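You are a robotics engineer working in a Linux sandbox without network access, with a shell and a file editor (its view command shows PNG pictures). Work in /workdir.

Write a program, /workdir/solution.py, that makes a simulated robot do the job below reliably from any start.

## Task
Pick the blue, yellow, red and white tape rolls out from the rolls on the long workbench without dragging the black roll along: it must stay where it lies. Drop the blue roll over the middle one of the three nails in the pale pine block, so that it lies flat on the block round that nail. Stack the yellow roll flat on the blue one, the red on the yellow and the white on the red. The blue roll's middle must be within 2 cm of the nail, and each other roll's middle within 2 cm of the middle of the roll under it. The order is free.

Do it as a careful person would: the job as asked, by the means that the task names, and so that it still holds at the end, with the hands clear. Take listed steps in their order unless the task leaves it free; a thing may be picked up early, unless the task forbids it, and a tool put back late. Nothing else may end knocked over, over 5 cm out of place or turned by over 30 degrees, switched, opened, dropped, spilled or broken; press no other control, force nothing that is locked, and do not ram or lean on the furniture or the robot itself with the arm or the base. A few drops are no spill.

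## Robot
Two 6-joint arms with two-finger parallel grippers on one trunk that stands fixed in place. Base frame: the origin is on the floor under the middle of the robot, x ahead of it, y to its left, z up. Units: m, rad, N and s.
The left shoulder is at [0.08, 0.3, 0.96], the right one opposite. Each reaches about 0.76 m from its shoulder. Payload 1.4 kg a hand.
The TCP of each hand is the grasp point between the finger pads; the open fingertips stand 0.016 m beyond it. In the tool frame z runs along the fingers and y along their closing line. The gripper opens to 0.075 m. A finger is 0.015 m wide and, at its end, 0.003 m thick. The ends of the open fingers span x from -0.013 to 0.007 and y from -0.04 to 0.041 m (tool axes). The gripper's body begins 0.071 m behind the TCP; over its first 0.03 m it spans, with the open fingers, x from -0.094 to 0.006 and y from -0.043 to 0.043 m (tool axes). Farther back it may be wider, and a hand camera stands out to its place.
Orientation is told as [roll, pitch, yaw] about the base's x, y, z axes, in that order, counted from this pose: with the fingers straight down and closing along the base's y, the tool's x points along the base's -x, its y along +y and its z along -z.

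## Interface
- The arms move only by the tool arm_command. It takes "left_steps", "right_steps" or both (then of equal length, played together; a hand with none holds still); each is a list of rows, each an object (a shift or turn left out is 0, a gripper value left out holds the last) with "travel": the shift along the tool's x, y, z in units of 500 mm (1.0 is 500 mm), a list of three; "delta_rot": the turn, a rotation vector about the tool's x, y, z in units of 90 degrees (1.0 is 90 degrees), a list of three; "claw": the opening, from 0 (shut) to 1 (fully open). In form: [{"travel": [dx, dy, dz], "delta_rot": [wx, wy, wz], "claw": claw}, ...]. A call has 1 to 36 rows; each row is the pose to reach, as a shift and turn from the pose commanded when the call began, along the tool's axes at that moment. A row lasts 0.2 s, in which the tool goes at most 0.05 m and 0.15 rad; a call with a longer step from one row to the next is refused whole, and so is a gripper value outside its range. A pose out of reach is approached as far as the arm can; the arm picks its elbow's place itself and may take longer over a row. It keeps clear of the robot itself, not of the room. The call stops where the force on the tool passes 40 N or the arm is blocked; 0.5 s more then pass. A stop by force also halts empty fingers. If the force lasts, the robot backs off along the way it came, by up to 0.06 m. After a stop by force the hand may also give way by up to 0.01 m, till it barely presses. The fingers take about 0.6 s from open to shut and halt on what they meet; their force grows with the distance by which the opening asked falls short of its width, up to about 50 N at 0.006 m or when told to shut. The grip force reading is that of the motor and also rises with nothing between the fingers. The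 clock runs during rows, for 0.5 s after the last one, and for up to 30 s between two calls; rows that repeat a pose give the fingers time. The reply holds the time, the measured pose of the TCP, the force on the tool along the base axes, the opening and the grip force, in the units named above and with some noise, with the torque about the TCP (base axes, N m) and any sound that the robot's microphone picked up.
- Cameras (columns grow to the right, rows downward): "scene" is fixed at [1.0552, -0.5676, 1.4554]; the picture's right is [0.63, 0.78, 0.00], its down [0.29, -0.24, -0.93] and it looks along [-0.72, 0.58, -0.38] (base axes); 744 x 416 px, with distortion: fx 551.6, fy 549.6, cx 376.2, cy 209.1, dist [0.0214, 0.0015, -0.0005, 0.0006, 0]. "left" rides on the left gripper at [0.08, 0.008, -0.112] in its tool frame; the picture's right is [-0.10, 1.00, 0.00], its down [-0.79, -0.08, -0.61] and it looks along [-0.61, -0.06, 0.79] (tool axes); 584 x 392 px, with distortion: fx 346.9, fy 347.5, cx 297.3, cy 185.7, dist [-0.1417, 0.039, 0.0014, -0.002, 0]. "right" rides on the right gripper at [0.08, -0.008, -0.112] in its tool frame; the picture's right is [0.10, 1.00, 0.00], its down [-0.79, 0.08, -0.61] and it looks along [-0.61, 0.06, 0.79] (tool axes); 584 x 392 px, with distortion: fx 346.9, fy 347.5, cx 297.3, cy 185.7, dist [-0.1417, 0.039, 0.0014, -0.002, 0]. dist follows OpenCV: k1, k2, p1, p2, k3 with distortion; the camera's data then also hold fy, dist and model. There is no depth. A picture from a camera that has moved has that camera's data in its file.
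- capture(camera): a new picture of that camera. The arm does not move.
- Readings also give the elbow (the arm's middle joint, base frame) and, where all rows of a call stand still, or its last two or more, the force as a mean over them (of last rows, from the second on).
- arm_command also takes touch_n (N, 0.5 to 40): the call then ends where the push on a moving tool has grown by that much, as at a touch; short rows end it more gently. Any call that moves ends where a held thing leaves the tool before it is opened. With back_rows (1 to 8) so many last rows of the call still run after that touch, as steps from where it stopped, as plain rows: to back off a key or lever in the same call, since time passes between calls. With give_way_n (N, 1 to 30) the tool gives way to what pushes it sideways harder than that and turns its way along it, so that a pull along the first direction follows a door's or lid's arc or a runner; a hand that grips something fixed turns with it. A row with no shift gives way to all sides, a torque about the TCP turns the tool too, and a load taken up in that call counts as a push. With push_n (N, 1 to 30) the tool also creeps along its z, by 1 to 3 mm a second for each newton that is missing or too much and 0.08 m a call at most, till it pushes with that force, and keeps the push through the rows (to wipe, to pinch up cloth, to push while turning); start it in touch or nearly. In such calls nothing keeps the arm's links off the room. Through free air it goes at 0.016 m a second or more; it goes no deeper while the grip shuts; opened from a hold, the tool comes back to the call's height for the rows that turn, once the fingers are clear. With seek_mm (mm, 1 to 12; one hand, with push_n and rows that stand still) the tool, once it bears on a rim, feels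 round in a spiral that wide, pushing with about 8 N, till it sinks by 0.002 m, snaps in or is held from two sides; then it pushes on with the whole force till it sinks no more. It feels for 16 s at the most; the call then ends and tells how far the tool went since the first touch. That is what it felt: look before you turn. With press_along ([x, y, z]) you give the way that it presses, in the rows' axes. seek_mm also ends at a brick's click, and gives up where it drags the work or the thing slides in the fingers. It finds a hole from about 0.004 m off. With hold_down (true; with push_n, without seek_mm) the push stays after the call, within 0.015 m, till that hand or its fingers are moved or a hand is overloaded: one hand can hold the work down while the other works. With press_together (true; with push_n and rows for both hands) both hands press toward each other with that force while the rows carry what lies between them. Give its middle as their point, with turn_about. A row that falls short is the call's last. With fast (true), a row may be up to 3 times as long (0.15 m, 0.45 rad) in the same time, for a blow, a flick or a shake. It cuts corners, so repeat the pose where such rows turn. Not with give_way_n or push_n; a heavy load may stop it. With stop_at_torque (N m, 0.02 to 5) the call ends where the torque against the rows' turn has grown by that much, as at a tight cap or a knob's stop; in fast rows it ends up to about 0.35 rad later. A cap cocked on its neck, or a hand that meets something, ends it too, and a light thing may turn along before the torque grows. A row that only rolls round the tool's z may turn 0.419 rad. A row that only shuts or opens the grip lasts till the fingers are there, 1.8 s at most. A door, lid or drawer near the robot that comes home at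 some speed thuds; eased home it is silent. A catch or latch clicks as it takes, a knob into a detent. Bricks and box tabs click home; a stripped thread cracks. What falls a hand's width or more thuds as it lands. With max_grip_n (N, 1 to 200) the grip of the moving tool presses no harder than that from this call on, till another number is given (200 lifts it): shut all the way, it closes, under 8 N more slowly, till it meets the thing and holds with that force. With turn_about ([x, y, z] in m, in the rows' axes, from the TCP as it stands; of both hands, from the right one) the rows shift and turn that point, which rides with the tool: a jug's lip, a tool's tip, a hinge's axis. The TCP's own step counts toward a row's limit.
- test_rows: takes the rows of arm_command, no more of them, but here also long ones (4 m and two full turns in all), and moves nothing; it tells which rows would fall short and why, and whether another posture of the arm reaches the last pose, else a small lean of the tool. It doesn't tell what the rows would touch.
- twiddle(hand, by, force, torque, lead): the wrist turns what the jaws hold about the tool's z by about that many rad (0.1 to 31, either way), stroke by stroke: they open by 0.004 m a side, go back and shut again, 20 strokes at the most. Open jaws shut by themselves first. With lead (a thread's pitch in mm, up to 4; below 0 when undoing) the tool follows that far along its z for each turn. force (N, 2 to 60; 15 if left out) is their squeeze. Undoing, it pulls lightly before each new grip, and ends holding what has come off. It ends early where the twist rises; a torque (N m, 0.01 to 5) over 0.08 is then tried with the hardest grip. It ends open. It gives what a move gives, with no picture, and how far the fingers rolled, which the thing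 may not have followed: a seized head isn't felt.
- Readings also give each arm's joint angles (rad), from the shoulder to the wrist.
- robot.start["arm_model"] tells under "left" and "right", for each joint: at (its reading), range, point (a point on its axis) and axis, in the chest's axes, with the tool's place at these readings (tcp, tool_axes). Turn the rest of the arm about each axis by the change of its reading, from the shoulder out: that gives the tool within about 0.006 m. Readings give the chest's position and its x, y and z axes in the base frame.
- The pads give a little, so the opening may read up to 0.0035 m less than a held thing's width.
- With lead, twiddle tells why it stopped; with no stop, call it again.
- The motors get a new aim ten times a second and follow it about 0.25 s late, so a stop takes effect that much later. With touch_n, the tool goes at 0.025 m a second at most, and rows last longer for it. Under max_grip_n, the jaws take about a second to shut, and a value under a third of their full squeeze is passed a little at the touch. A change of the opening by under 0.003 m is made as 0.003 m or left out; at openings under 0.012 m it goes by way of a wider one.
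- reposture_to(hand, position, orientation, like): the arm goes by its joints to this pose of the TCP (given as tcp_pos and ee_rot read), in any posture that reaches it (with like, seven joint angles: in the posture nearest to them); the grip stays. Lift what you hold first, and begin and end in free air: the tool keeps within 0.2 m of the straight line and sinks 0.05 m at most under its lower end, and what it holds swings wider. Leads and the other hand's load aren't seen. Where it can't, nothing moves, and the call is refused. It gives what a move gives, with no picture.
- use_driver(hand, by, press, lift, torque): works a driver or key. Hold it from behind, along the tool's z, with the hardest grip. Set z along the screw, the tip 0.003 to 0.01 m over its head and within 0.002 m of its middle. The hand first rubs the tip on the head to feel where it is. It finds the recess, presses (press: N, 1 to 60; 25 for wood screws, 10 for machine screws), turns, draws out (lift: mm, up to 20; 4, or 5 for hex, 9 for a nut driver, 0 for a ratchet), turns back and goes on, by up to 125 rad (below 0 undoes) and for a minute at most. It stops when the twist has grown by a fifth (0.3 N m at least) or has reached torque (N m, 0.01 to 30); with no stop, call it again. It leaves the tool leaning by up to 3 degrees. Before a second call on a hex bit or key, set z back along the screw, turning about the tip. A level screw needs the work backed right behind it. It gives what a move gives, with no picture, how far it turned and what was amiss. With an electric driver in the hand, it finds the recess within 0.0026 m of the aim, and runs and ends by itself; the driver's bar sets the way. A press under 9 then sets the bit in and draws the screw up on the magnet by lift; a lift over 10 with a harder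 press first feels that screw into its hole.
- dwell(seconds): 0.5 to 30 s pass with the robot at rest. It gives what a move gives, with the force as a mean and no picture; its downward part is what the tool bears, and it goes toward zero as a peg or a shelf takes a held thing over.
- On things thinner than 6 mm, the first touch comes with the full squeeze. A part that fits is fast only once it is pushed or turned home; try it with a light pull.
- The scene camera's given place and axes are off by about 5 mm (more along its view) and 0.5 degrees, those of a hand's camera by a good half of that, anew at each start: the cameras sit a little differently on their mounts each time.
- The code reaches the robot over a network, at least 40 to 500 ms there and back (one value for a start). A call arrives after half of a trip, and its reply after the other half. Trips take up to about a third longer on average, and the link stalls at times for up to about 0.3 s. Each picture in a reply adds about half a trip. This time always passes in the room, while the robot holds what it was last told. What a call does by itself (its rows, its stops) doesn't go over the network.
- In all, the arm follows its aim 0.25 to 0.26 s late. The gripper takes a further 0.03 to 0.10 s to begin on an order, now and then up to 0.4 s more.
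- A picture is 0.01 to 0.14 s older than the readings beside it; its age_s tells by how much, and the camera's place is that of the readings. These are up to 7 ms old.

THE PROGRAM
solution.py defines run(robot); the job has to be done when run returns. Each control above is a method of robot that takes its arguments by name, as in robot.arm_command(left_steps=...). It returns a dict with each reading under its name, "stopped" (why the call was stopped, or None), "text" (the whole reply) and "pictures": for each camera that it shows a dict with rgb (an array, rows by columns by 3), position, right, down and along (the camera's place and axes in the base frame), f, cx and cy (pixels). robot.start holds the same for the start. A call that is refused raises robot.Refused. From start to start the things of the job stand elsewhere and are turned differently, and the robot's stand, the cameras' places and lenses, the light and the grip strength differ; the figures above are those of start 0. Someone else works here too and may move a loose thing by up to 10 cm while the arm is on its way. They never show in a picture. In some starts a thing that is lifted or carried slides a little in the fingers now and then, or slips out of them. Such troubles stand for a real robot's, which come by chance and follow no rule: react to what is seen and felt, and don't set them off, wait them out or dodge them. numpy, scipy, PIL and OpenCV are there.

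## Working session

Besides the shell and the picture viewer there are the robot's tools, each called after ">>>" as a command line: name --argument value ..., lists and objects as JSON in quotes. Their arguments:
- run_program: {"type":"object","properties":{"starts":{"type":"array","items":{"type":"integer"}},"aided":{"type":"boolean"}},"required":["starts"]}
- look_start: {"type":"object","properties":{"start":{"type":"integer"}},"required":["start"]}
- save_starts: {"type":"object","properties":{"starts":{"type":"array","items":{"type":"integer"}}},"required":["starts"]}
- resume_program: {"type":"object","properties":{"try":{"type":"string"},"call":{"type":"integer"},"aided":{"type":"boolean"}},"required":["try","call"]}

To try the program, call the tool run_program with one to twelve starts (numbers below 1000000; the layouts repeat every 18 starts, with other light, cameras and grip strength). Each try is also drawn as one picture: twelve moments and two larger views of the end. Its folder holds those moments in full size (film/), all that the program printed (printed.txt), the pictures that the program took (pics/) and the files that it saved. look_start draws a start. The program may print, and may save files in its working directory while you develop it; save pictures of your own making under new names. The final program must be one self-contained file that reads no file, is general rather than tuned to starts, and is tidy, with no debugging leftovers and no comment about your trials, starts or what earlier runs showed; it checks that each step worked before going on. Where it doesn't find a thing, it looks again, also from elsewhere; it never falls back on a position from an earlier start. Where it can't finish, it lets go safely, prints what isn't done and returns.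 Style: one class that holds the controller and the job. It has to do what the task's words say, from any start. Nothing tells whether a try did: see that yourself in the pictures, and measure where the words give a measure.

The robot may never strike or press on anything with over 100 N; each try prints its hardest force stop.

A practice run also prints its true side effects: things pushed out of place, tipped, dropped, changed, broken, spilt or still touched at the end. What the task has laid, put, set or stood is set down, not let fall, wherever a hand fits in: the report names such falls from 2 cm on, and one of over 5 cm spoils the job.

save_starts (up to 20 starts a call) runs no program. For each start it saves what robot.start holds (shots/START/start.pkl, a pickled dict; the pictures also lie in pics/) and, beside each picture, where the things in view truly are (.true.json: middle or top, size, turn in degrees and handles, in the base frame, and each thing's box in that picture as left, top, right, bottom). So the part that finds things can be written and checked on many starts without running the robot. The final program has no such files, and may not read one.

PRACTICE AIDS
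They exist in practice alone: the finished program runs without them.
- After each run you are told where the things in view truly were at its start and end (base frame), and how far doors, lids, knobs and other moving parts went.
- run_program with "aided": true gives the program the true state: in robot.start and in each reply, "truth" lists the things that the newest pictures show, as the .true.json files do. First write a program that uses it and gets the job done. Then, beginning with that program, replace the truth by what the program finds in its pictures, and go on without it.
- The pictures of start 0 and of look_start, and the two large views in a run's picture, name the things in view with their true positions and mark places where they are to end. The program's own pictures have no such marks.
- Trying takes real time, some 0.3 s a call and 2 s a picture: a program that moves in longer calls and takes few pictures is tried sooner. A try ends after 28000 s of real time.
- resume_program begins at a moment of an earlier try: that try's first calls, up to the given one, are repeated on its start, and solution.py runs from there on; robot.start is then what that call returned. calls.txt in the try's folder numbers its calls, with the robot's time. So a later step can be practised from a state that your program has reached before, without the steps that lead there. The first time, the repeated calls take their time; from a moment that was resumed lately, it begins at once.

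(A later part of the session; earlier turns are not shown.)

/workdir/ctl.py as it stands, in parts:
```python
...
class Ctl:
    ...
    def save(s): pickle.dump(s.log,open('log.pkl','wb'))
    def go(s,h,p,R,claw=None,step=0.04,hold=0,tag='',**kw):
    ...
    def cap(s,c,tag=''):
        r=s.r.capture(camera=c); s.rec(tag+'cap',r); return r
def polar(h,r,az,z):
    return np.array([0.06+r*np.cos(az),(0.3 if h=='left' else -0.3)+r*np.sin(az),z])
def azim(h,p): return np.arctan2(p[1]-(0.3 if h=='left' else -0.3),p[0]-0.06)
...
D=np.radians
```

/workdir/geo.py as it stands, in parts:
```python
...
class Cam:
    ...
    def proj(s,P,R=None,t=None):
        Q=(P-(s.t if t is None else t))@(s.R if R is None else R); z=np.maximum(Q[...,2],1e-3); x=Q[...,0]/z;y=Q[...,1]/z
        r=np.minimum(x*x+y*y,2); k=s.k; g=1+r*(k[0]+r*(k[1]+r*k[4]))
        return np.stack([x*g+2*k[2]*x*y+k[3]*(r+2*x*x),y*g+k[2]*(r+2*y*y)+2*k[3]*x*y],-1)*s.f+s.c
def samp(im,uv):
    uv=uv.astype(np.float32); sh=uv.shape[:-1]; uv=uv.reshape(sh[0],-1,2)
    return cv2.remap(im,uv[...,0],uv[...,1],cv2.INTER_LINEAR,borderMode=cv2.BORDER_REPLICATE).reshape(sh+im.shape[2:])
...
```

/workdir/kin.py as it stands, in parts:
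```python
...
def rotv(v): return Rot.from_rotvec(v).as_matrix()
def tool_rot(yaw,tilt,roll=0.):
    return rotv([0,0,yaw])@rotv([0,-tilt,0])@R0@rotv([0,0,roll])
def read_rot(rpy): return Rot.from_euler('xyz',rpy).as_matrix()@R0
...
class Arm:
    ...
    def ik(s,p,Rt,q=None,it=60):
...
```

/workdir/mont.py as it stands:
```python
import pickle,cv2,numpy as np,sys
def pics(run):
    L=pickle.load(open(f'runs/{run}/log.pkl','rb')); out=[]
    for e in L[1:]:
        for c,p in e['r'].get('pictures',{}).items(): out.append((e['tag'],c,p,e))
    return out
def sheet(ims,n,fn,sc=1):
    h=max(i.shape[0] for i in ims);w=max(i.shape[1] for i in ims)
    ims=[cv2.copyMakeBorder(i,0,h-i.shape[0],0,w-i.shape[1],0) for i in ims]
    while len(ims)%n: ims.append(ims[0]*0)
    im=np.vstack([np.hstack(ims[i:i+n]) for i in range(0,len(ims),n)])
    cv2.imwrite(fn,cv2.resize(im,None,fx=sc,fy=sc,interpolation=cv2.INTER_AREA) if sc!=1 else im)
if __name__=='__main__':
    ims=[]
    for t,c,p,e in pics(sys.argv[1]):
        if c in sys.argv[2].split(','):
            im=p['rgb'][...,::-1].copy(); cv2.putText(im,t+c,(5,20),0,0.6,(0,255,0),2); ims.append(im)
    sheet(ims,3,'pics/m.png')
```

```bash
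cd /workdir && cat > ex2.py <<'E'
def look_pose(c,h,tg,dist,th0,dyaw=0):
    for th in range(th0,70,3):
        az=azim(h,tg)+dyaw; R=tool_rot(az,D(th)); d=R@np.array([-np.sin(D(19.5)),0,np.cos(D(19.5))])
        p=tg-dist*d-R@np.array([.08,0,-.112]); q,e=c.arm[h].ik(p,R)
        if e<1e-3 and q[2]>.45: return p,R
    return p,R
def run(robot):
    c=Ctl(robot)
    T=robot.start['truth']
    blue=np.array([t for t in T if t['name']=='tape roll' and t['centre'][2]>0.97][0]['centre'])
    blk=np.array([t for t in T if t['name']=='pine block'][0]['centre'])
    heap=blue+[0.01,0,-0.025]
    for h in('left','right'):
        c.go(h,polar(h,0.26,0,0.99),tool_rot(0,D(10)),tag='up')
        c.go(h,polar(h,0.30,0,1.09),tool_rot(0,D(22)),tag='up')
    c.cap('scene','s')
    for h in('left','right'):
        c.cap(h,'home')
        c.go(h,*look_pose(c,h,(heap+blk)/2,0.38,30)); c.cap(h,'both')
        c.go(h,*look_pose(c,h,blk+[0,0,.01],0.33,33)); c.cap(h,'block')
        p,R=look_pose(c,h,heap,0.27,33)
        c.go(h,p,R); c.cap(h,'heap')
        if h=='left' and abs(blk[0]-0.565)<1e-4:
            for cl in(.5,0): c.go(h,p,R,claw=cl,hold=4); c.cap(h,'claw%g'%cl)
            c.go(h,p,R,claw=1,hold=4)
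        c.go(h,polar(h,0.33,0,1.10),tool_rot(0,D(30)),tag='park')
    c.save()
E
cat kin.py ctl.py ex2.py > solution.py
```

```text
(no output)
```

>>> run_program --starts '[18,19,20,23,26,31,34,35]' --aided true

```text
start 18: the program ran to its end; ended at 25 s after 26 calls; force stops 0; side effects: none; picture: runs/005_start18/film.png
truly, at the start (base frame, m): tape roll middle [0.56, 0.088, 0.977], turned -180.0 degrees; pine block middle [0.565, -0.11, 0.96], turned -45.0 degrees; tape roll middle [0.555, 0.08, 0.958], turned 180.0 degrees; tape roll middle [0.604, 0.065, 0.939], turned -180.0 degrees; tape roll middle [0.549, 0.055, 0.939], turned -180.0 degrees; tape roll middle [0.57, 0.13, 0.939], turned -180.0 degrees; first started nail middle [0.516, -0.06, 0.995], slid to 0.0 (shut 0.0, open 0.023); second started nail middle [0.565, -0.11, 0.995], slid to 0.0 (shut 0.0, open 0.023); third started nail middle [0.614, -0.16, 0.995], slid to 0.0 (shut 0.0, open 0.023); bench vice spindle handle middle [0.332, 0.695, 0.966], turned to -0.0 degrees (shut 0.0, open 4320.0); hex key middle [0.683, -0.315, 0.706], turned -89.0 degrees; hex key middle [0.683, -0.436, 0.706], turned -92.0 degrees; hex key drawer middle [0.699, -0.41, 0.72], slid to 0.0 (shut 0.0, open 0.296)
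truly, at the end (base frame, m): tape roll middle [0.56, 0.088, 0.977], turned -180.0 degrees; pine block middle [0.565, -0.11, 0.96], turned -45.0 degrees; tape roll middle [0.555, 0.08, 0.958], turned 180.0 degrees; tape roll middle [0.604, 0.065, 0.939], turned -180.0 degrees; tape roll middle [0.549, 0.055, 0.939], turned -180.0 degrees; second started nail middle [0.565, -0.11, 0.995], slid to 0.0 (shut 0.0, open 0.023); third started nail middle [0.614, -0.16, 0.995], slid to 0.0 (shut 0.0, open 0.023); first started nail middle [0.516, -0.06, 0.995], slid to 0.0 (shut 0.0, open 0.023); tape roll middle [0.57, 0.13, 0.939], turned -180.0 degrees; flat file middle [0.737, 0.25, 0.943], turned -89.0 degrees; bench vice moving jaw middle [0.47, 0.695, 1.025], slid to -0.0 (shut 0.0, open 0.072); bench vice spindle handle middle [0.332, 0.695, 0.966], turned to -0.0 degrees (shut 0.0, open 4320.0); flat screwdriver middle [0.792, 0.255, 0.943], turned -91.0 degrees; bench vice swivel body middle [0.566, 0.695, 1.017], turned to 0.0 degrees (shut -45.0, open 45.0)
truly, parts that move: first started nail slides from 0 (shut) to 23 (open) mm: 0 at the start, 0 to 0 on the way, 0 at the end; second started nail slides from 0 (shut) to 23 (open) mm: 0 at the start, 0 to 0 on the way, 0 at the end; third started nail slides from 0 (shut) to 23 (open) mm: 0 at the start, 0 to 0 on the way, 0 at the end; bench vice spindle handle turns from 0 (shut) to 4320 (open) degrees: -0 at the start, -0 to -0 on the way, -0 at the end; hex key drawer slides from 0 (shut) to 296 (open) mm: 0 at the start, 0 to 0 on the way, 0 at the end; bench vice moving jaw slides from 0 (shut) to 72 (open) mm: -0 at the start, -0 to -0 on the way, -0 at the end; bench vice swivel body turns from -45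 (shut) to 45 (open) degrees: 0 at the start, 0 to 0 on the way, 0 at the end

start 19: the program ran to its end; ended at 30 s after 21 calls; force stops 0; side effects: none; picture: runs/005_start19/film.png
truly, at the start (base frame, m): tape roll middle [0.56, 0.188, 0.977], turned -180.0 degrees; pine block middle [0.56, -0.012, 0.96], turned -177.0 degrees; tape roll middle [0.555, 0.18, 0.958], turned 180.0 degrees; tape roll middle [0.604, 0.165, 0.939], turned -180.0 degrees; tape roll middle [0.549, 0.155, 0.939], turned -180.0 degrees; tape roll middle [0.57, 0.23, 0.939], turned -180.0 degrees; third started nail middle [0.49, -0.016, 0.995], slid to 0.0 (shut 0.0, open 0.023); second started nail middle [0.56, -0.012, 0.995], slid to 0.0 (shut 0.0, open 0.023); hex key middle [0.683, -0.336, 0.706], turned -92.0 degrees; hex key middle [0.683, -0.215, 0.706], turned -89.0 degrees; hex key drawer middle [0.699, -0.31, 0.72], slid to 0.0 (shut 0.0, open 0.296); flat file middle [0.737, 0.35, 0.943], turned -89.0 degrees; first started nail middle [0.63, -0.008, 0.995], slid to 0.0 (shut 0.0, open 0.023)
truly, at the end (base frame, m): tape roll middle [0.56, 0.188, 0.977], turned -180.0 degrees; pine block middle [0.56, -0.012, 0.96], turned -177.0 degrees; tape roll middle [0.555, 0.18, 0.958], turned 180.0 degrees; tape roll middle [0.604, 0.165, 0.939], turned -180.0 degrees; tape roll middle [0.549, 0.155, 0.939], turned -180.0 degrees; tape roll middle [0.57, 0.23, 0.939], turned -180.0 degrees; third started nail middle [0.49, -0.016, 0.995], slid to 0.0 (shut 0.0, open 0.023); second started nail middle [0.56, -0.012, 0.995], slid to 0.0 (shut 0.0, open 0.023); flat file middle [0.737, 0.35, 0.943], turned -89.0 degrees; first started nail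 middle [0.63, -0.008, 0.995], slid to 0.0 (shut 0.0, open 0.023); flat screwdriver middle [0.792, 0.355, 0.943], turned -91.0 degrees
truly, parts that move: third started nail slides from 0 (shut) to 23 (open) mm: 0 at the start, 0 to 0 on the way, 0 at the end; second started nail slides from 0 (shut) to 23 (open) mm: 0 at the start, 0 to 0 on the way, 0 at the end; hex key drawer slides from 0 (shut) to 296 (open) mm: 0 at the start, 0 to 0 on the way, 0 at the end; first started nail slides from 0 (shut) to 23 (open) mm: 0 at the start, 0 to 0 on the way, 0 at the end

start 20: the program ran to its end; ended at 25 s after 21 calls; force stops 0; side effects: none; picture: runs/005_start20/film.png
truly, at the start (base frame, m): tape roll middle [0.61, 0.088, 0.977], turned -180.0 degrees; pine block middle [0.604, -0.116, 0.96], turned -148.0 degrees; tape roll middle [0.605, 0.08, 0.958], turned 180.0 degrees; tape roll middle [0.654, 0.065, 0.939], turned -180.0 degrees; tape roll middle [0.599, 0.055, 0.939], turned -180.0 degrees; third started nail middle [0.545, -0.153, 0.995], slid to 0.0 (shut 0.0, open 0.023); tape roll middle [0.62, 0.13, 0.939], turned -180.0 degrees; second started nail middle [0.604, -0.116, 0.995], slid to 0.0 (shut 0.0, open 0.023); first started nail middle [0.663, -0.079, 0.995], slid to 0.0 (shut 0.0, open 0.023); hex key drawer middle [0.749, -0.41, 0.72], slid to 0.0 (shut 0.0, open 0.296); bench vice spindle handle middle [0.382, 0.695, 0.966], turned to -0.0 degrees (shut 0.0, open 4320.0); flat file middle [0.787, 0.25, 0.943], turned -89.0 degrees; bench vice moving jaw middle [0.52, 0.695, 1.025], slid to -0.0 (shut 0.0, open 0.072); drill bit drawer middle [0.749, -0.41, 0.627], slid to 0.0 (shut 0.0, open 0.296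)
truly, at the end (base frame, m): tape roll middle [0.61, 0.088, 0.977], turned -180.0 degrees; pine block middle [0.604, -0.116, 0.96], turned -148.0 degrees; tape roll middle [0.605, 0.08, 0.958], turned 180.0 degrees; tape roll middle [0.654, 0.065, 0.939], turned -180.0 degrees; tape roll middle [0.599, 0.055, 0.939], turned -180.0 degrees; third started nail middle [0.545, -0.153, 0.995], slid to 0.0 (shut 0.0, open 0.023); second started nail middle [0.604, -0.116, 0.995], slid to 0.0 (shut 0.0, open 0.023); tape roll middle [0.62, 0.13, 0.939], turned -180.0 degrees; first started nail middle [0.663, -0.079, 0.995], slid to 0.0 (shut 0.0, open 0.023); bench vice spindle handle middle [0.382, 0.695, 0.966], turned to -0.0 degrees (shut 0.0, open 4320.0); bench vice moving jaw middle [0.52, 0.695, 1.025], slid to -0.0 (shut 0.0, open 0.072); flat file middle [0.787, 0.25, 0.943], turned -89.0 degrees
truly, parts that move: third started nail slides from 0 (shut) to 23 (open) mm: 0 at the start, 0 to 0 on the way, 0 at the end; second started nail slides from 0 (shut) to 23 (open) mm: 0 at the start, 0 to 0 on the way, 0 at the end; first started nail slides from 0 (shut) to 23 (open) mm: 0 at the start, 0 to 0 on the way, 0 at the end; hex key drawer slides from 0 (shut) to 296 (open) mm: 0 at the start, 0 to 0 on the way, 0 at the end; bench vice spindle handle turns from 0 (shut) to 4320 (open) degrees: -0 at the start, -0 to -0 on the way, -0 at the end; bench vice moving jaw slides from 0 (shut) to 72 (open) mm: -0 at the start, -0 to -0 on the way, -0 at the end; drill bit drawer slides from 0 (shut) to 296 (open) mm: 0 at the start, 0 to 0 on the way, 0 at the end

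start 23: the program ran to its end; ended at 27 s after 21 calls; force stops 0; side effects: none; picture: runs/005_start23/film.png
truly, at the start (base frame, m): tape roll middle [0.61, 0.088, 0.977], turned -180.0 degrees; pine block middle [0.617, -0.111, 0.96], turned -83.0 degrees; tape roll middle [0.605, 0.08, 0.958], turned 180.0 degrees; tape roll middle [0.654, 0.065, 0.939], turned -180.0 degrees; tape roll middle [0.599, 0.055, 0.939], turned -180.0 degrees; third started nail middle [0.625, -0.18, 0.995], slid to 0.0 (shut 0.0, open 0.023); tape roll middle [0.62, 0.13, 0.939], turned -180.0 degrees; second started nail middle [0.617, -0.111, 0.995], slid to 0.0 (shut 0.0, open 0.023); first started nail middle [0.609, -0.042, 0.995], slid to 0.0 (shut 0.0, open 0.023); bench vice spindle handle middle [0.382, 0.695, 0.966], turned to -0.0 degrees (shut 0.0, open 4320.0); hex key drawer middle [0.749, -0.41, 0.72], slid to 0.0 (shut 0.0, open 0.296); flat file middle [0.787, 0.25, 0.943], turned -89.0 degrees; bench vice moving jaw middle [0.52, 0.695, 1.025], slid to -0.0 (shut 0.0, open 0.072)
truly, at the end (base frame, m): tape roll middle [0.61, 0.088, 0.977], turned -180.0 degrees; pine block middle [0.617, -0.111, 0.96], turned -83.0 degrees; tape roll middle [0.605, 0.08, 0.958], turned 180.0 degrees; tape roll middle [0.654, 0.065, 0.939], turned -180.0 degrees; tape roll middle [0.599, 0.055, 0.939], turned -180.0 degrees; third started nail middle [0.625, -0.18, 0.995], slid to 0.0 (shut 0.0, open 0.023); second started nail middle [0.617, -0.111, 0.995], slid to 0.0 (shut 0.0, open 0.023); tape roll middle [0.62, 0.13, 0.939], turned -180.0 degrees; first started nail middle [0.609, -0.042, 0.995], slid to 0.0 (shut 0.0, open 0.023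); bench vice spindle handle middle [0.382, 0.695, 0.966], turned to -0.0 degrees (shut 0.0, open 4320.0); bench vice moving jaw middle [0.52, 0.695, 1.025], slid to -0.0 (shut 0.0, open 0.072); flat file middle [0.787, 0.25, 0.943], turned -89.0 degrees
truly, parts that move: third started nail slides from 0 (shut) to 23 (open) mm: 0 at the start, 0 to 0 on the way, 0 at the end; second started nail slides from 0 (shut) to 23 (open) mm: 0 at the start, 0 to 0 on the way, 0 at the end; first started nail slides from 0 (shut) to 23 (open) mm: 0 at the start, 0 to 0 on the way, 0 at the end; bench vice spindle handle turns from 0 (shut) to 4320 (open) degrees: -0 at the start, -0 to -0 on the way, -0 at the end; hex key drawer slides from 0 (shut) to 296 (open) mm: 0 at the start, 0 to 0 on the way, 0 at the end; bench vice moving jaw slides from 0 (shut) to 72 (open) mm: -0 at the start, -0 to -0 on the way, -0 at the end

start 26: the program ran to its end; ended at 23 s after 21 calls; force stops 0; side effects: none; picture: runs/005_start26/film.png
truly, at the start (base frame, m): tape roll middle [0.56, 0.188, 0.977], turned -180.0 degrees; pine block middle [0.561, -0.01, 0.96], turned 32.0 degrees; tape roll middle [0.555, 0.18, 0.958], turned 180.0 degrees; tape roll middle [0.604, 0.165, 0.939], turned -180.0 degrees; tape roll middle [0.549, 0.155, 0.939], turned -180.0 degrees; first started nail middle [0.502, -0.047, 0.995], slid to 0.0 (shut 0.0, open 0.023); second started nail middle [0.561, -0.01, 0.995], slid to 0.0 (shut 0.0, open 0.023); hex key middle [0.683, -0.215, 0.706], turned -89.0 degrees; hex key drawer middle [0.699, -0.31, 0.72], slid to 0.0 (shut 0.0, open 0.296); third started nail middle [0.62, 0.027, 0.995], slid to 0.0 (shut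 0.0, open 0.023); flat file middle [0.737, 0.35, 0.943], turned -89.0 degrees
truly, at the end (base frame, m): tape roll middle [0.56, 0.188, 0.977], turned -180.0 degrees; pine block middle [0.561, -0.01, 0.96], turned 32.0 degrees; tape roll middle [0.555, 0.18, 0.958], turned 180.0 degrees; tape roll middle [0.604, 0.165, 0.939], turned -180.0 degrees; tape roll middle [0.549, 0.155, 0.939], turned -180.0 degrees; tape roll middle [0.57, 0.23, 0.939], turned -180.0 degrees; first started nail middle [0.502, -0.047, 0.995], slid to 0.0 (shut 0.0, open 0.023); second started nail middle [0.561, -0.01, 0.995], slid to 0.0 (shut 0.0, open 0.023); third started nail middle [0.62, 0.027, 0.995], slid to 0.0 (shut 0.0, open 0.023); flat file middle [0.737, 0.35, 0.943], turned -89.0 degrees; flat screwdriver middle [0.792, 0.355, 0.943], turned -91.0 degrees
truly, parts that move: first started nail slides from 0 (shut) to 23 (open) mm: 0 at the start, 0 to 0 on the way, 0 at the end; second started nail slides from 0 (shut) to 23 (open) mm: 0 at the start, 0 to 0 on the way, 0 at the end; hex key drawer slides from 0 (shut) to 296 (open) mm: 0 at the start, 0 to 0 on the way, 0 at the end; third started nail slides from 0 (shut) to 23 (open) mm: 0 at the start, 0 to 0 on the way, 0 at the end

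start 31: the program ran to its end; ended at 20 s after 21 calls; force stops 0; side effects: none; picture: runs/005_start31/film.png
truly, at the start (base frame, m): tape roll middle [0.56, 0.088, 0.977], turned -180.0 degrees; pine block middle [0.566, -0.114, 0.96], turned -126.0 degrees; tape roll middle [0.555, 0.08, 0.958], turned 180.0 degrees; tape roll middle [0.604, 0.065, 0.939], turned -180.0 degrees; tape roll middle [0.549, 0.055, 0.939], turned -180.0 degrees; third started nail middle [0.525, -0.171, 0.995], slid to 0.0 (shut 0.0, open 0.023); tape roll middle [0.57, 0.13, 0.939], turned -180.0 degrees; second started nail middle [0.566, -0.114, 0.995], slid to 0.0 (shut 0.0, open 0.023); bench vice spindle handle middle [0.332, 0.695, 0.966], turned to -0.0 degrees (shut 0.0, open 4320.0); first started nail middle [0.607, -0.057, 0.995], slid to 0.0 (shut 0.0, open 0.023); hex key middle [0.683, -0.315, 0.706], turned -89.0 degrees; hex key middle [0.683, -0.436, 0.706], turned -92.0 degrees; hex key drawer middle [0.699, -0.41, 0.72], slid to 0.0 (shut 0.0, open 0.296); bench vice moving jaw middle [0.47, 0.695, 1.025], slid to -0.0 (shut 0.0, open 0.072)
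truly, at the end (base frame, m): tape roll middle [0.56, 0.088, 0.977], turned -180.0 degrees; pine block middle [0.566, -0.114, 0.96], turned -126.0 degrees; tape roll middle [0.555, 0.08, 0.958], turned 180.0 degrees; tape roll middle [0.604, 0.065, 0.939], turned -180.0 degrees; tape roll middle [0.549, 0.055, 0.939], turned -180.0 degrees; third started nail middle [0.525, -0.171, 0.995], slid to 0.0 (shut 0.0, open 0.023); second started nail middle [0.566, -0.114, 0.995], slid to 0.0 (shut 0.0, open 0.023); tape roll middle [0.57, 0.13, 0.939], turned -180.0 degrees; first started nail middle [0.607, -0.057, 0.995], slid to 0.0 (shut 0.0, open 0.023); flat file middle [0.737, 0.25, 0.943], turned -89.0 degrees; bench vice moving jaw middle [0.47, 0.695, 1.025], slid to -0.0 (shut 0.0, open 0.072); bench vice spindle handle middle [0.332, 0.695, 0.966], turned to -0.0 degrees (shut 0.0, open 4320.0); bench vice swivel body middle [0.566, 0.695, 1.017], turned to 0.0 degrees (shut -45.0, open 45.0); flat screwdriver middle [0.792, 0.255, 0.943], turned -91.0 degrees
truly, parts that move: third started nail slides from 0 (shut) to 23 (open) mm: 0 at the start, 0 to 0 on the way, 0 at the end; second started nail slides from 0 (shut) to 23 (open) mm: 0 at the start, 0 to 0 on the way, 0 at the end; bench vice spindle handle turns from 0 (shut) to 4320 (open) degrees: -0 at the start, -0 to -0 on the way, -0 at the end; first started nail slides from 0 (shut) to 23 (open) mm: 0 at the start, 0 to 0 on the way, 0 at the end; hex key drawer slides from 0 (shut) to 296 (open) mm: 0 at the start, 0 to 0 on the way, 0 at the end; bench vice moving jaw slides from 0 (shut) to 72 (open) mm: -0 at the start, -0 to -0 on the way, -0 at the end; bench vice swivel body turns from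 -45 (shut) to 45 (open) degrees: 0 at the start, 0 to 0 on the way, 0 at the end

start 34: the program ran to its end; ended at 27 s after 21 calls; force stops 0; side effects: none; picture: runs/005_start34/film.png
truly, at the start (base frame, m): tape roll middle [0.61, 0.038, 0.977], turned -180.0 degrees; pine block middle [0.612, -0.161, 0.96], turned -123.0 degrees; tape roll middle [0.605, 0.03, 0.958], turned 180.0 degrees; tape roll middle [0.654, 0.015, 0.939], turned -180.0 degrees; tape roll middle [0.599, 0.005, 0.939], turned -180.0 degrees; third started nail middle [0.573, -0.219, 0.995], slid to 0.0 (shut 0.0, open 0.023); second started nail middle [0.612, -0.161, 0.995], slid to 0.0 (shut 0.0, open 0.023); tape roll middle [0.62, 0.08, 0.939], turned -180.0 degrees; first started nail middle [0.651, -0.103, 0.995], slid to 0.0 (shut 0.0, open 0.023); hex key middle [0.733, -0.365, 0.706], turned -89.0 degrees; hex key drawer middle [0.749, -0.46, 0.72], slid to 0.0 (shut 0.0, open 0.296); flat file middle [0.787, 0.2, 0.943], turned -89.0 degrees
truly, at the end (base frame, m): tape roll middle [0.61, 0.038, 0.977], turned -180.0 degrees; pine block middle [0.612, -0.161, 0.96], turned -123.0 degrees; tape roll middle [0.605, 0.03, 0.958], turned 180.0 degrees; tape roll middle [0.654, 0.015, 0.939], turned -180.0 degrees; tape roll middle [0.599, 0.005, 0.939], turned -180.0 degrees; third started nail middle [0.573, -0.219, 0.995], slid to 0.0 (shut 0.0, open 0.023); second started nail middle [0.612, -0.161, 0.995], slid to 0.0 (shut 0.0, open 0.023); first started nail middle [0.651, -0.103, 0.995], slid to 0.0 (shut 0.0, open 0.023); tape roll middle [0.62, 0.08, 0.939], turned -180.0 degrees
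truly, parts that move: third started nail slides from 0 (shut) to 23 (open) mm: 0 at the start, 0 to 0 on the way, 0 at the end; second started nail slides from 0 (shut) to 23 (open) mm: 0 at the start, 0 to 0 on the way, 0 at the end; first started nail slides from 0 (shut) to 23 (open) mm: 0 at the start, 0 to 0 on the way, 0 at the end; hex key drawer slides from 0 (shut) to 296 (open) mm: 0 at the start, 0 to 0 on the way, 0 at the end; bench vice swivel body turns from -45 (shut) to 45 (open) degrees: 0 at the start, 0 to 0 on the way, 0 at the end

start 35: the program ran to its end; ended at 21 s after 21 calls; force stops 0; side effects: none; picture: runs/005_start35/film.png
truly, at the start (base frame, m): tape roll middle [0.56, 0.088, 0.977], turned -180.0 degrees; pine block middle [0.555, -0.111, 0.96], turned -15.0 degrees; tape roll middle [0.555, 0.08, 0.958], turned 180.0 degrees; tape roll middle [0.604, 0.065, 0.939], turned -180.0 degrees; tape roll middle [0.549, 0.055, 0.939], turned -180.0 degrees; first started nail middle [0.487, -0.093, 0.995], slid to 0.0 (shut 0.0, open 0.023); tape roll middle [0.57, 0.13, 0.939], turned -180.0 degrees; second started nail middle [0.555, -0.111, 0.995], slid to 0.0 (shut 0.0, open 0.023); third started nail middle [0.623, -0.129, 0.995], slid to 0.0 (shut 0.0, open 0.023); bench vice spindle handle middle [0.332, 0.695, 0.966], turned to -0.0 degrees (shut 0.0, open 4320.0); hex key middle [0.683, -0.315, 0.706], turned -89.0 degrees; hex key middle [0.683, -0.436, 0.706], turned -92.0 degrees; hex key drawer middle [0.699, -0.41, 0.72], slid to 0.0 (shut 0.0, open 0.296); bench vice moving jaw middle [0.47, 0.695, 1.025], slid to -0.0 (shut 0.0, open 0.072)
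truly, at the end (base frame, m): tape roll middle [0.56, 0.088, 0.977], turned -180.0 degrees; pine block middle [0.555, -0.111, 0.96], turned -15.0 degrees; tape roll middle [0.555, 0.08, 0.958], turned 180.0 degrees; tape roll middle [0.604, 0.065, 0.939], turned -180.0 degrees; tape roll middle [0.549, 0.055, 0.939], turned -180.0 degrees; first started nail middle [0.487, -0.093, 0.995], slid to 0.0 (shut 0.0, open 0.023); second started nail middle [0.555, -0.111, 0.995], slid to 0.0 (shut 0.0, open 0.023); tape roll middle [0.57, 0.13, 0.939], turned -180.0 degrees; third started nail middle [0.623, -0.129, 0.995], slid to 0.0 (shut 0.0, open 0.023); flat file middle [0.737, 0.25, 0.943], turned -89.0 degrees; bench vice moving jaw middle [0.47, 0.695, 1.025], slid to -0.0 (shut 0.0, open 0.072); bench vice spindle handle middle [0.332, 0.695, 0.966], turned to -0.0 degrees (shut 0.0, open 4320.0); bench vice swivel body middle [0.566, 0.695, 1.017], turned to 0.0 degrees (shut -45.0, open 45.0); flat screwdriver middle [0.792, 0.255, 0.943], turned -91.0 degrees
truly, parts that move: first started nail slides from 0 (shut) to 23 (open) mm: 0 at the start, 0 to 0 on the way, 0 at the end; second started nail slides from 0 (shut) to 23 (open) mm: 0 at the start, 0 to 0 on the way, 0 at the end; third started nail slides from 0 (shut) to 23 (open) mm: 0 at the start, 0 to 0 on the way, 0 at the end; bench vice spindle handle turns from 0 (shut) to 4320 (open) degrees: -0 at the start, -0 to -0 on the way, -0 at the end; hex key drawer slides from 0 (shut) to 296 (open) mm: 0 at the start, 0 to 0 on the way, 0 at the end; bench vice moving jaw slides from 0 (shut) to 72 (open) mm: -0 at the start, -0 to -0 on the way, -0 at the end; bench vice swivel body turns from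 -45 (shut) to 45 (open) degrees: 0 at the start, 0 to 0 on the way, 0 at the end
```

```bash
cd /workdir && python3 - <<'E'
from mont import *
ims=[]
for s in (18,19,20,23,26,31,34,35):
    L=pics(f'005_start{s}')
    for t,c in(('heap','left'),('both','left'),('both','right')):
        p=[p for a,b,p,e in L if a==t+'cap' and b==c][0]
        im=p['rgb'][:190,:,::-1].copy(); cv2.putText(im,f'{s}{t}{c}',(5,180),0,0.5,(0,255,0),1); ims.append(im)
sheet(ims,3,'pics/m.png',0.85)
L=pics('005_start18');ims=[]
for t in('heap','claw0.5','claw0'):
    p,e=[(p,e) for a,b,p,e in L if a==t+'cap' and b=='left'][0]
    im=(255*(p['rgb'][100:,:,::-1]/255.)**.7).astype(np.uint8); im=cv2.resize(im,None,fx=1.5,fy=1.5,interpolation=cv2.INTER_CUBIC); ims.append(im)
p=[p for a,b,p,e in L if a=='heapcap' and b=='right'][0];ims.append(cv2.resize((255*(p['rgb'][100:,:,::-1]/255.)**.7).astype(np.uint8),None,fx=1.5,fy=1.5,interpolation=cv2.INTER_CUBIC))
sheet(ims,2,'pics/f.png')
E
```

```text
(no output)
```

View /workdir/pics/m.png

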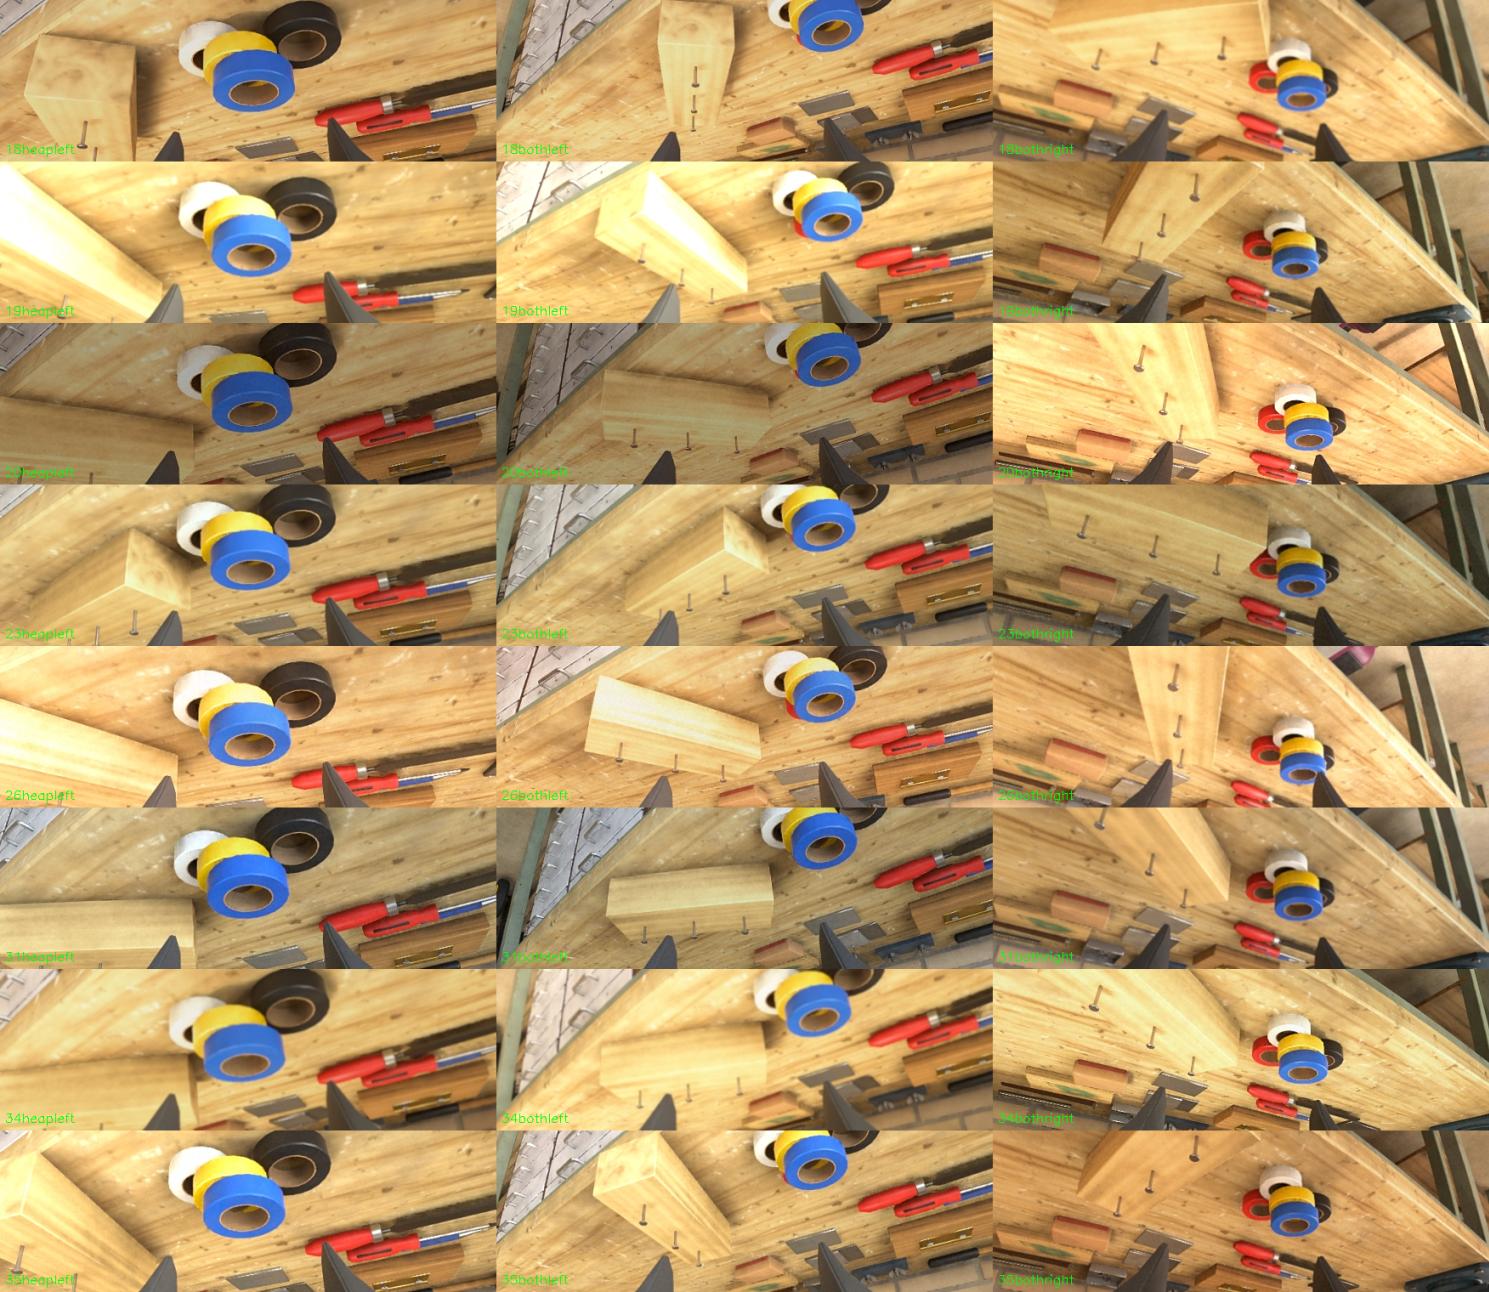

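View /workdir/pics/f.png

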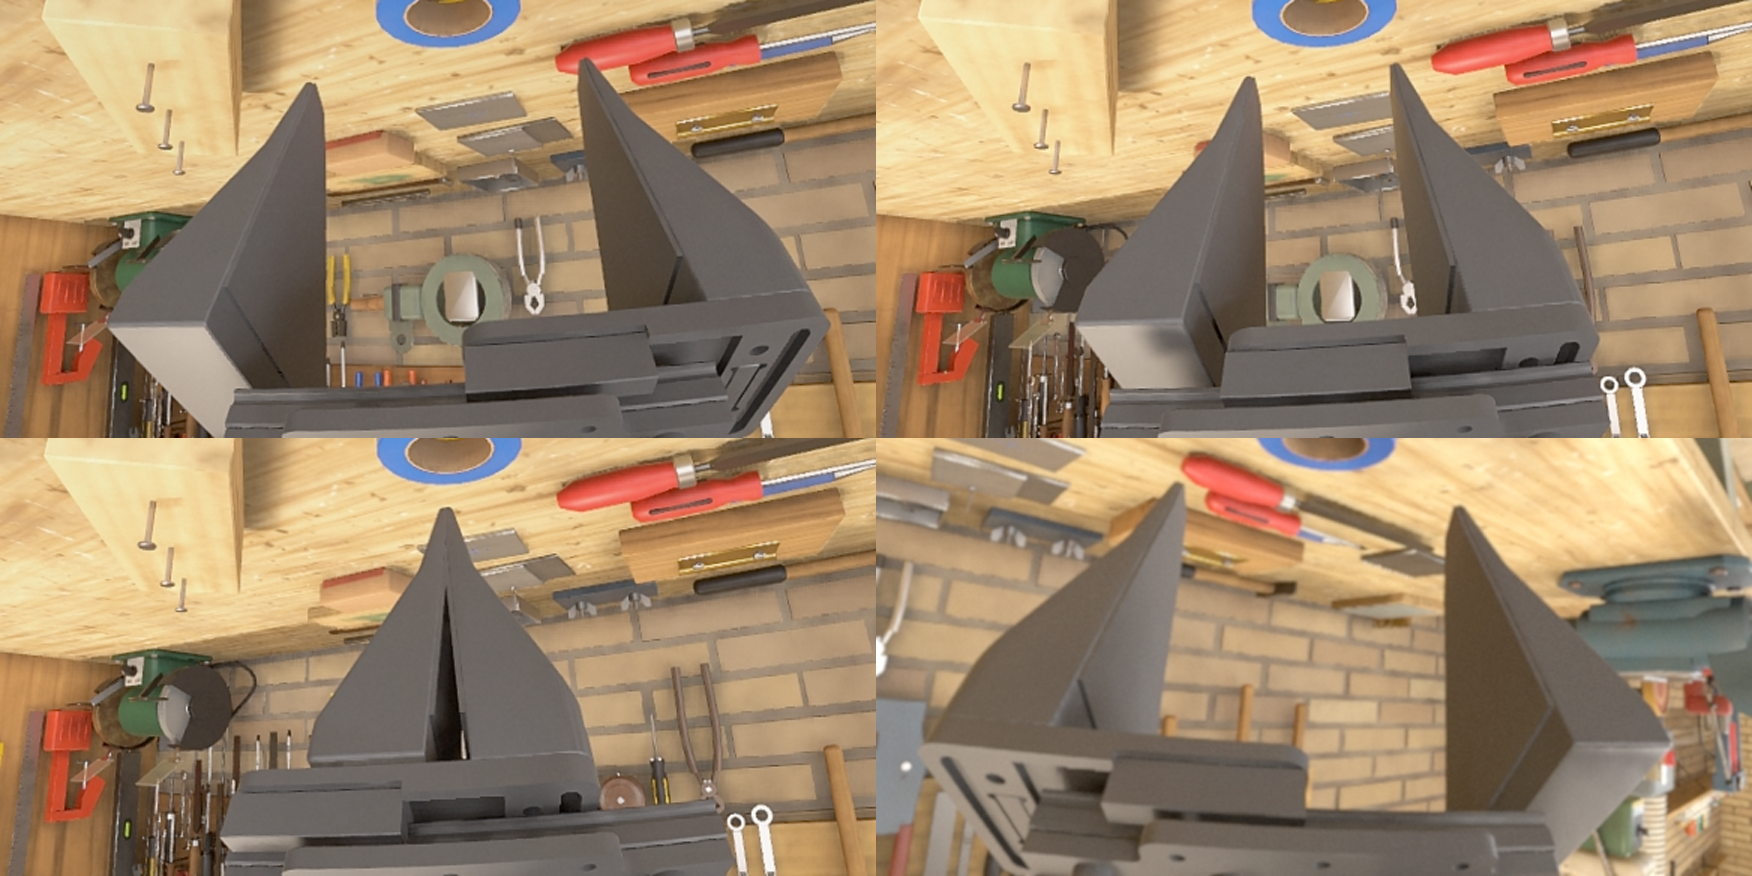

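```bash
cd /workdir && cat > fing.py <<'E'
from geo import *
from mont import *
import glob
from scipy.optimize import least_squares
np.set_printoptions(suppress=True,linewidth=160,precision=4)
def toolcam(p,r,h):
    cam=Cam(p);Rt=read_rot(r[h+'_ee_rot']);tp=np.array(r[h+'_tcp_pos'])
    cam.R=cam.R0=Rt.T@cam.R;cam.t=cam.t0=Rt.T@(cam.t-tp);return cam
def groups():
    G=[]
    for run in glob.glob('runs/00[45]_start*/log.pkl'):
        L=pickle.load(open(run,'rb'))
        for h in('left','right'):
            cams=[]
            for e in L[1:]:
                if 'time' in e['r']: last=e['r']
                if h in e['r'].get('pictures',{}) and last[h+'_opening']>.074: cams.append(toolcam(e['r']['pictures'][h],last,h))
            G.append((run,h,cams[:4]))
    for s in range(18):
        st=pickle.load(open(f'shots/{s}/start.pkl','rb'))
        if s not in(0,4):
            for h in('left','right'): G.append((s,h,[toolcam(st['pictures'][h],st,h)]))
    return G
if __name__=='__main__':
    G=groups()
    for h in('left','right'):
        T=np.array([c.t for r,hh,cs in G if hh==h for c in cs]);R=np.array([Rot.from_matrix(c.R).as_rotvec() for r,hh,cs in G if hh==h for c in cs])
        print(h,T.mean(0),T.std(0),R.mean(0),R.std(0))
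    cam=[cs for r,h,cs in G if r=='runs/005_start18/log.pkl' and h=='left'][0][0]
    for name,sg,pts in[('tipL',-1,[(311,84),(374,77),(443,70)]),('tipR',1,[(585,59),(520,64),(449,70)]),('baseinL',-1,[(209,324),(307,321),(426,314)]),('baseoutL',-1,[(109,324),(201,323),(309,319)]),('padL',-1,[(225,287),(322,282),(430,276)])]:
        uv=(np.array(pts)+.5)/1.5-.5+[0,100]
        r=least_squares(lambda x:(cam.proj(x+np.outer([.0375,.01875,0],[0,sg,0]))-uv).ravel(),[0,0,0.]);print(name,r.x,np.round(r.fun,1))
E
python3 fing.py
```

```text
left [ 0.0802  0.0078 -0.1115] [0.0006 0.0005 0.0004] [-0.497  -0.5469  1.6018] [0.0014 0.0018 0.0012]
right [ 0.08   -0.0077 -0.1113] [0.0005 0.0004 0.0004] [-0.5348 -0.4845  1.4155] [0.0024 0.0023 0.001 ]
tipL [ 0.0054 -0.0007  0.0115] [-0.5 -0.7  0.9 -0.  -0.4  0.7]
tipR [0.0056 0.0014 0.0116] [ 0.7 -0.  -1.3  0.2  0.6 -0.1]
baseinL [ 0.0063 -0.0031 -0.0645] [-1.6 -0.8  3.  -0.4 -1.4  1.1]
baseoutL [ 0.0064 -0.0225 -0.0645] [-0.8 -0.5  1.5 -0.3 -0.7  0.8]
padL [ 0.0061 -0.0025 -0.0568] [-0.6 -0.8  1.   0.2 -0.5  0.6]
```

```bash
cd /workdir && cat > fing2.py <<'E'
from fing import *
# outline of one finger in (x, y beyond the pad, z): upper pad edge, tip, outer lower edge
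def outline(a,sg):
    zi=np.array([-.030,-.015,-.003,.004,.009]); zo=np.array([.009,.002,-.006,-.018,-.034])
    V=np.r_[np.c_[a[:5],np.zeros(5),zi],[[a[5],0.0002,a[6]],[.0055,a[7],a[6]]],np.c_[np.full(5,.0058),a[8:13],zo]]
    V=V.copy();V[:,1]=sg*(V[:,1]+.0375);return V
cnt=[8,6,4,3,3,2,3,4,4,6,8]
def pts(a):
    P=[];T=[]
    for sg in(-1,1):
        V=outline(a,sg)
        for i,n in enumerate(cnt):
            s=(np.arange(n)+.5)/n;P.append(V[i]+np.outer(s,V[i+1]-V[i]));T.append(np.tile((V[i+1]-V[i])*-sg,(n,1)))
    return np.vstack(P),np.vstack(T)
def fmatch(cams,a,R,t,L):
    P,T=pts(a);cam=cams[0];uv=cam.proj(P,R,t);tg=cam.proj(P+T*.01,R,t)-uv;tg/=np.linalg.norm(tg,axis=1)[:,None];n=tg[:,::-1]*[1,-1]
    o=np.arange(-L-.5,L+.51,.25)
    pr=np.mean([samp(c.lab,uv[:,None]+n[:,None]*o[None,:,None]) for c in cams],0)
    g=np.linalg.norm(pr[:,4:]-pr[:,:-4],axis=-1);o=o[2:-2];j=(g*np.exp(-.5*(o/L)**2)).argmax(1)
    return uv+n*o[j][:,None],n,np.minimum(g.max(1)/10,1)
G=[g for g in groups() if len(g[2])>1]
a=np.array([-.030,-.018,-.008,-.003,.001,.0045,.0135,.002,.003,.005,.007,.012,.018]);X=np.zeros((len(G),6))
NOM={h:(np.array([.08,s*.008,-.112]),Rot.from_matrix([c.R for r,hh,cs in G if hh==h for c in cs]).mean().as_matrix()) for h,s in(('left',1),('right',-1))}
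pose=lambda h,x:(NOM[h][1]@rotv(x[:3]*.01),NOM[h][0]+x[3:]*1e-3)
for L in(14,10,8,6,4,3,3,2,2,2):
    ms=[fmatch(cs,a,*pose(h,x),L) for (r,h,cs),x in zip(G,X)]
    res=lambda i,a,x:((G[i][2][0].proj(pts(a)[0],*pose(G[i][1],x))-ms[i][0])*ms[i][1]).sum(1)*ms[i][2]
    for k in range(2):
        for i in range(len(G)): X[i]=least_squares(lambda x:np.r_[res(i,a,x),x*[1,1,1,.3,.3,.3]],X[i],loss='soft_l1',f_scale=max(.5,L/4)).x
        X-=X.mean(0)
        a0=a.copy();a=least_squares(lambda a:np.concatenate([res(i,a,X[i]) for i in range(len(G))]+[(a-a0)*300]),a,loss='soft_l1',f_scale=max(.5,L/4),x_scale=1e-3).x
print(outline(a,1)-[0,.0375,0])
for i,(r,h,cs) in enumerate(G): print(r[5:16],h,np.round(X[i],1),'%.2f'%np.median(np.abs(res(i,a,X[i]))),cs[0].f,cs[0].c)
ims=[]
for i in(0,3,6,9):
    c=G[i][2][0];im=cv2.resize(c.rgb[110:260,120:480,::-1],None,fx=2,fy=2,interpolation=cv2.INTER_CUBIC)
    for u in (c.proj(pts(a)[0],*pose(G[i][1],X[i]))-[120,110]+.5)*2-.5: cv2.circle(im,tuple(np.round(u*16).astype(int).tolist()),14,(0,255,0),-1,cv2.LINE_AA,4)
    ims.append(im)
sheet(ims,2,'pics/f.png')
E
python3 fing2.py
```

```text
[[-0.042   0.     -0.03  ]
 [-0.0327  0.     -0.015 ]
 [-0.0255  0.     -0.003 ]
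 [-0.0204  0.      0.004 ]
 [-0.0168  0.      0.009 ]
 [ 0.0085  0.0002  0.0117]
 [ 0.0055  0.0049  0.0117]
 [ 0.0058  0.005   0.009 ]
 [ 0.0058  0.0064  0.002 ]
 [ 0.0058  0.0075 -0.006 ]
 [ 0.0058  0.0112 -0.018 ]
 [ 0.0058  0.0182 -0.034 ]]
005_start20 left [-0.7  0.5  0.5  0.9 -0.4 -1.4] 0.24 [346.9 347.5] [297.3 185.7]
005_start20 right [ 2.1 -0.1 -0.5  2.5  0.2 -2. ] 0.51 [346.9 347.5] [297.3 185.7]
005_start19 left [-0.7  0.1 -0.1  0.8 -0.9 -4.3] 0.35 [346.9 347.5] [297.3 185.7]
005_start19 right [-0.  -0.4 -0.5  0.7  1.6  0.7] 0.30 [346.9 347.5] [297.3 185.7]
005_start35 left [-0.7  0.6  0.6 -1.1  0.2 -1.4] 0.31 [346.9 347.5] [297.3 185.7]
005_start35 right [-1.  -1.1 -0.9  0.7  1.8  1.5] 0.25 [346.9 347.5] [297.3 185.7]
005_start18 left [-0.8  0.1  0.8  2.6 -2.1  0.2] 0.31 [346.9 347.5] [297.3 185.7]
005_start18 right [ 0.8 -0.  -0.3 -3.7  0.3  3.2] 0.33 [346.9 347.5] [297.3 185.7]
004_start4/ left [-1.  -0.1  0.8  0.5 -0.2  1.1] 0.33 [346.9 347.5] [297.3 185.7]
004_start4/ right [ 1.6 -0.2 -0.5 -0.4  3.   1.3] 0.49 [346.9 347.5] [297.3 185.7]
005_start26 left [-0.6  0.6  0.8 -0.4  0.4  1.2] 0.32 [346.9 347.5] [297.3 185.7]
005_start26 right [ 1.9  0.6 -0.4 -0.7 -0.8 -1.2] 0.35 [346.9 347.5] [297.3 185.7]
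004_start0/ left [-0.7  0.2  0.2 -1.8 -0.6  0.5] 0.28 [346.9 347.5] [297.3 185.7]
004_start0/ right [ 0.1 -0.3 -0.1 -0.9 -3.  -0.6] 0.33 [346.9 347.5] [297.3 185.7]
005_start31 left [-0.8  0.5  0.5  1.6 -0.7 -1.8] 0.37 [346.9 347.5] [297.3 185.7]
005_start31 right [ 1.  -0.4 -0.4  0.1  0.3  2.8] 0.32 [346.9 347.5] [297.3 185.7]
005_start34 left [-0.9 -0.   0.2 -1.3 -1.   0.4] 0.26 [346.9 347.5] [297.3 185.7]
005_start34 right [ 0.5 -0.2 -0.8  1.8  2.3  2.4] 0.30 [346.9 347.5] [297.3 185.7]
005_start23 left [-0.9 -0.1  0.6  0.8 -0.9 -3.1] 0.32 [346.9 347.5] [297.3 185.7]
005_start23 right [ 0.8 -0.2 -0.5 -2.4  0.5  0.5] 0.35 [346.9 347.5] [297.3 185.7]
```

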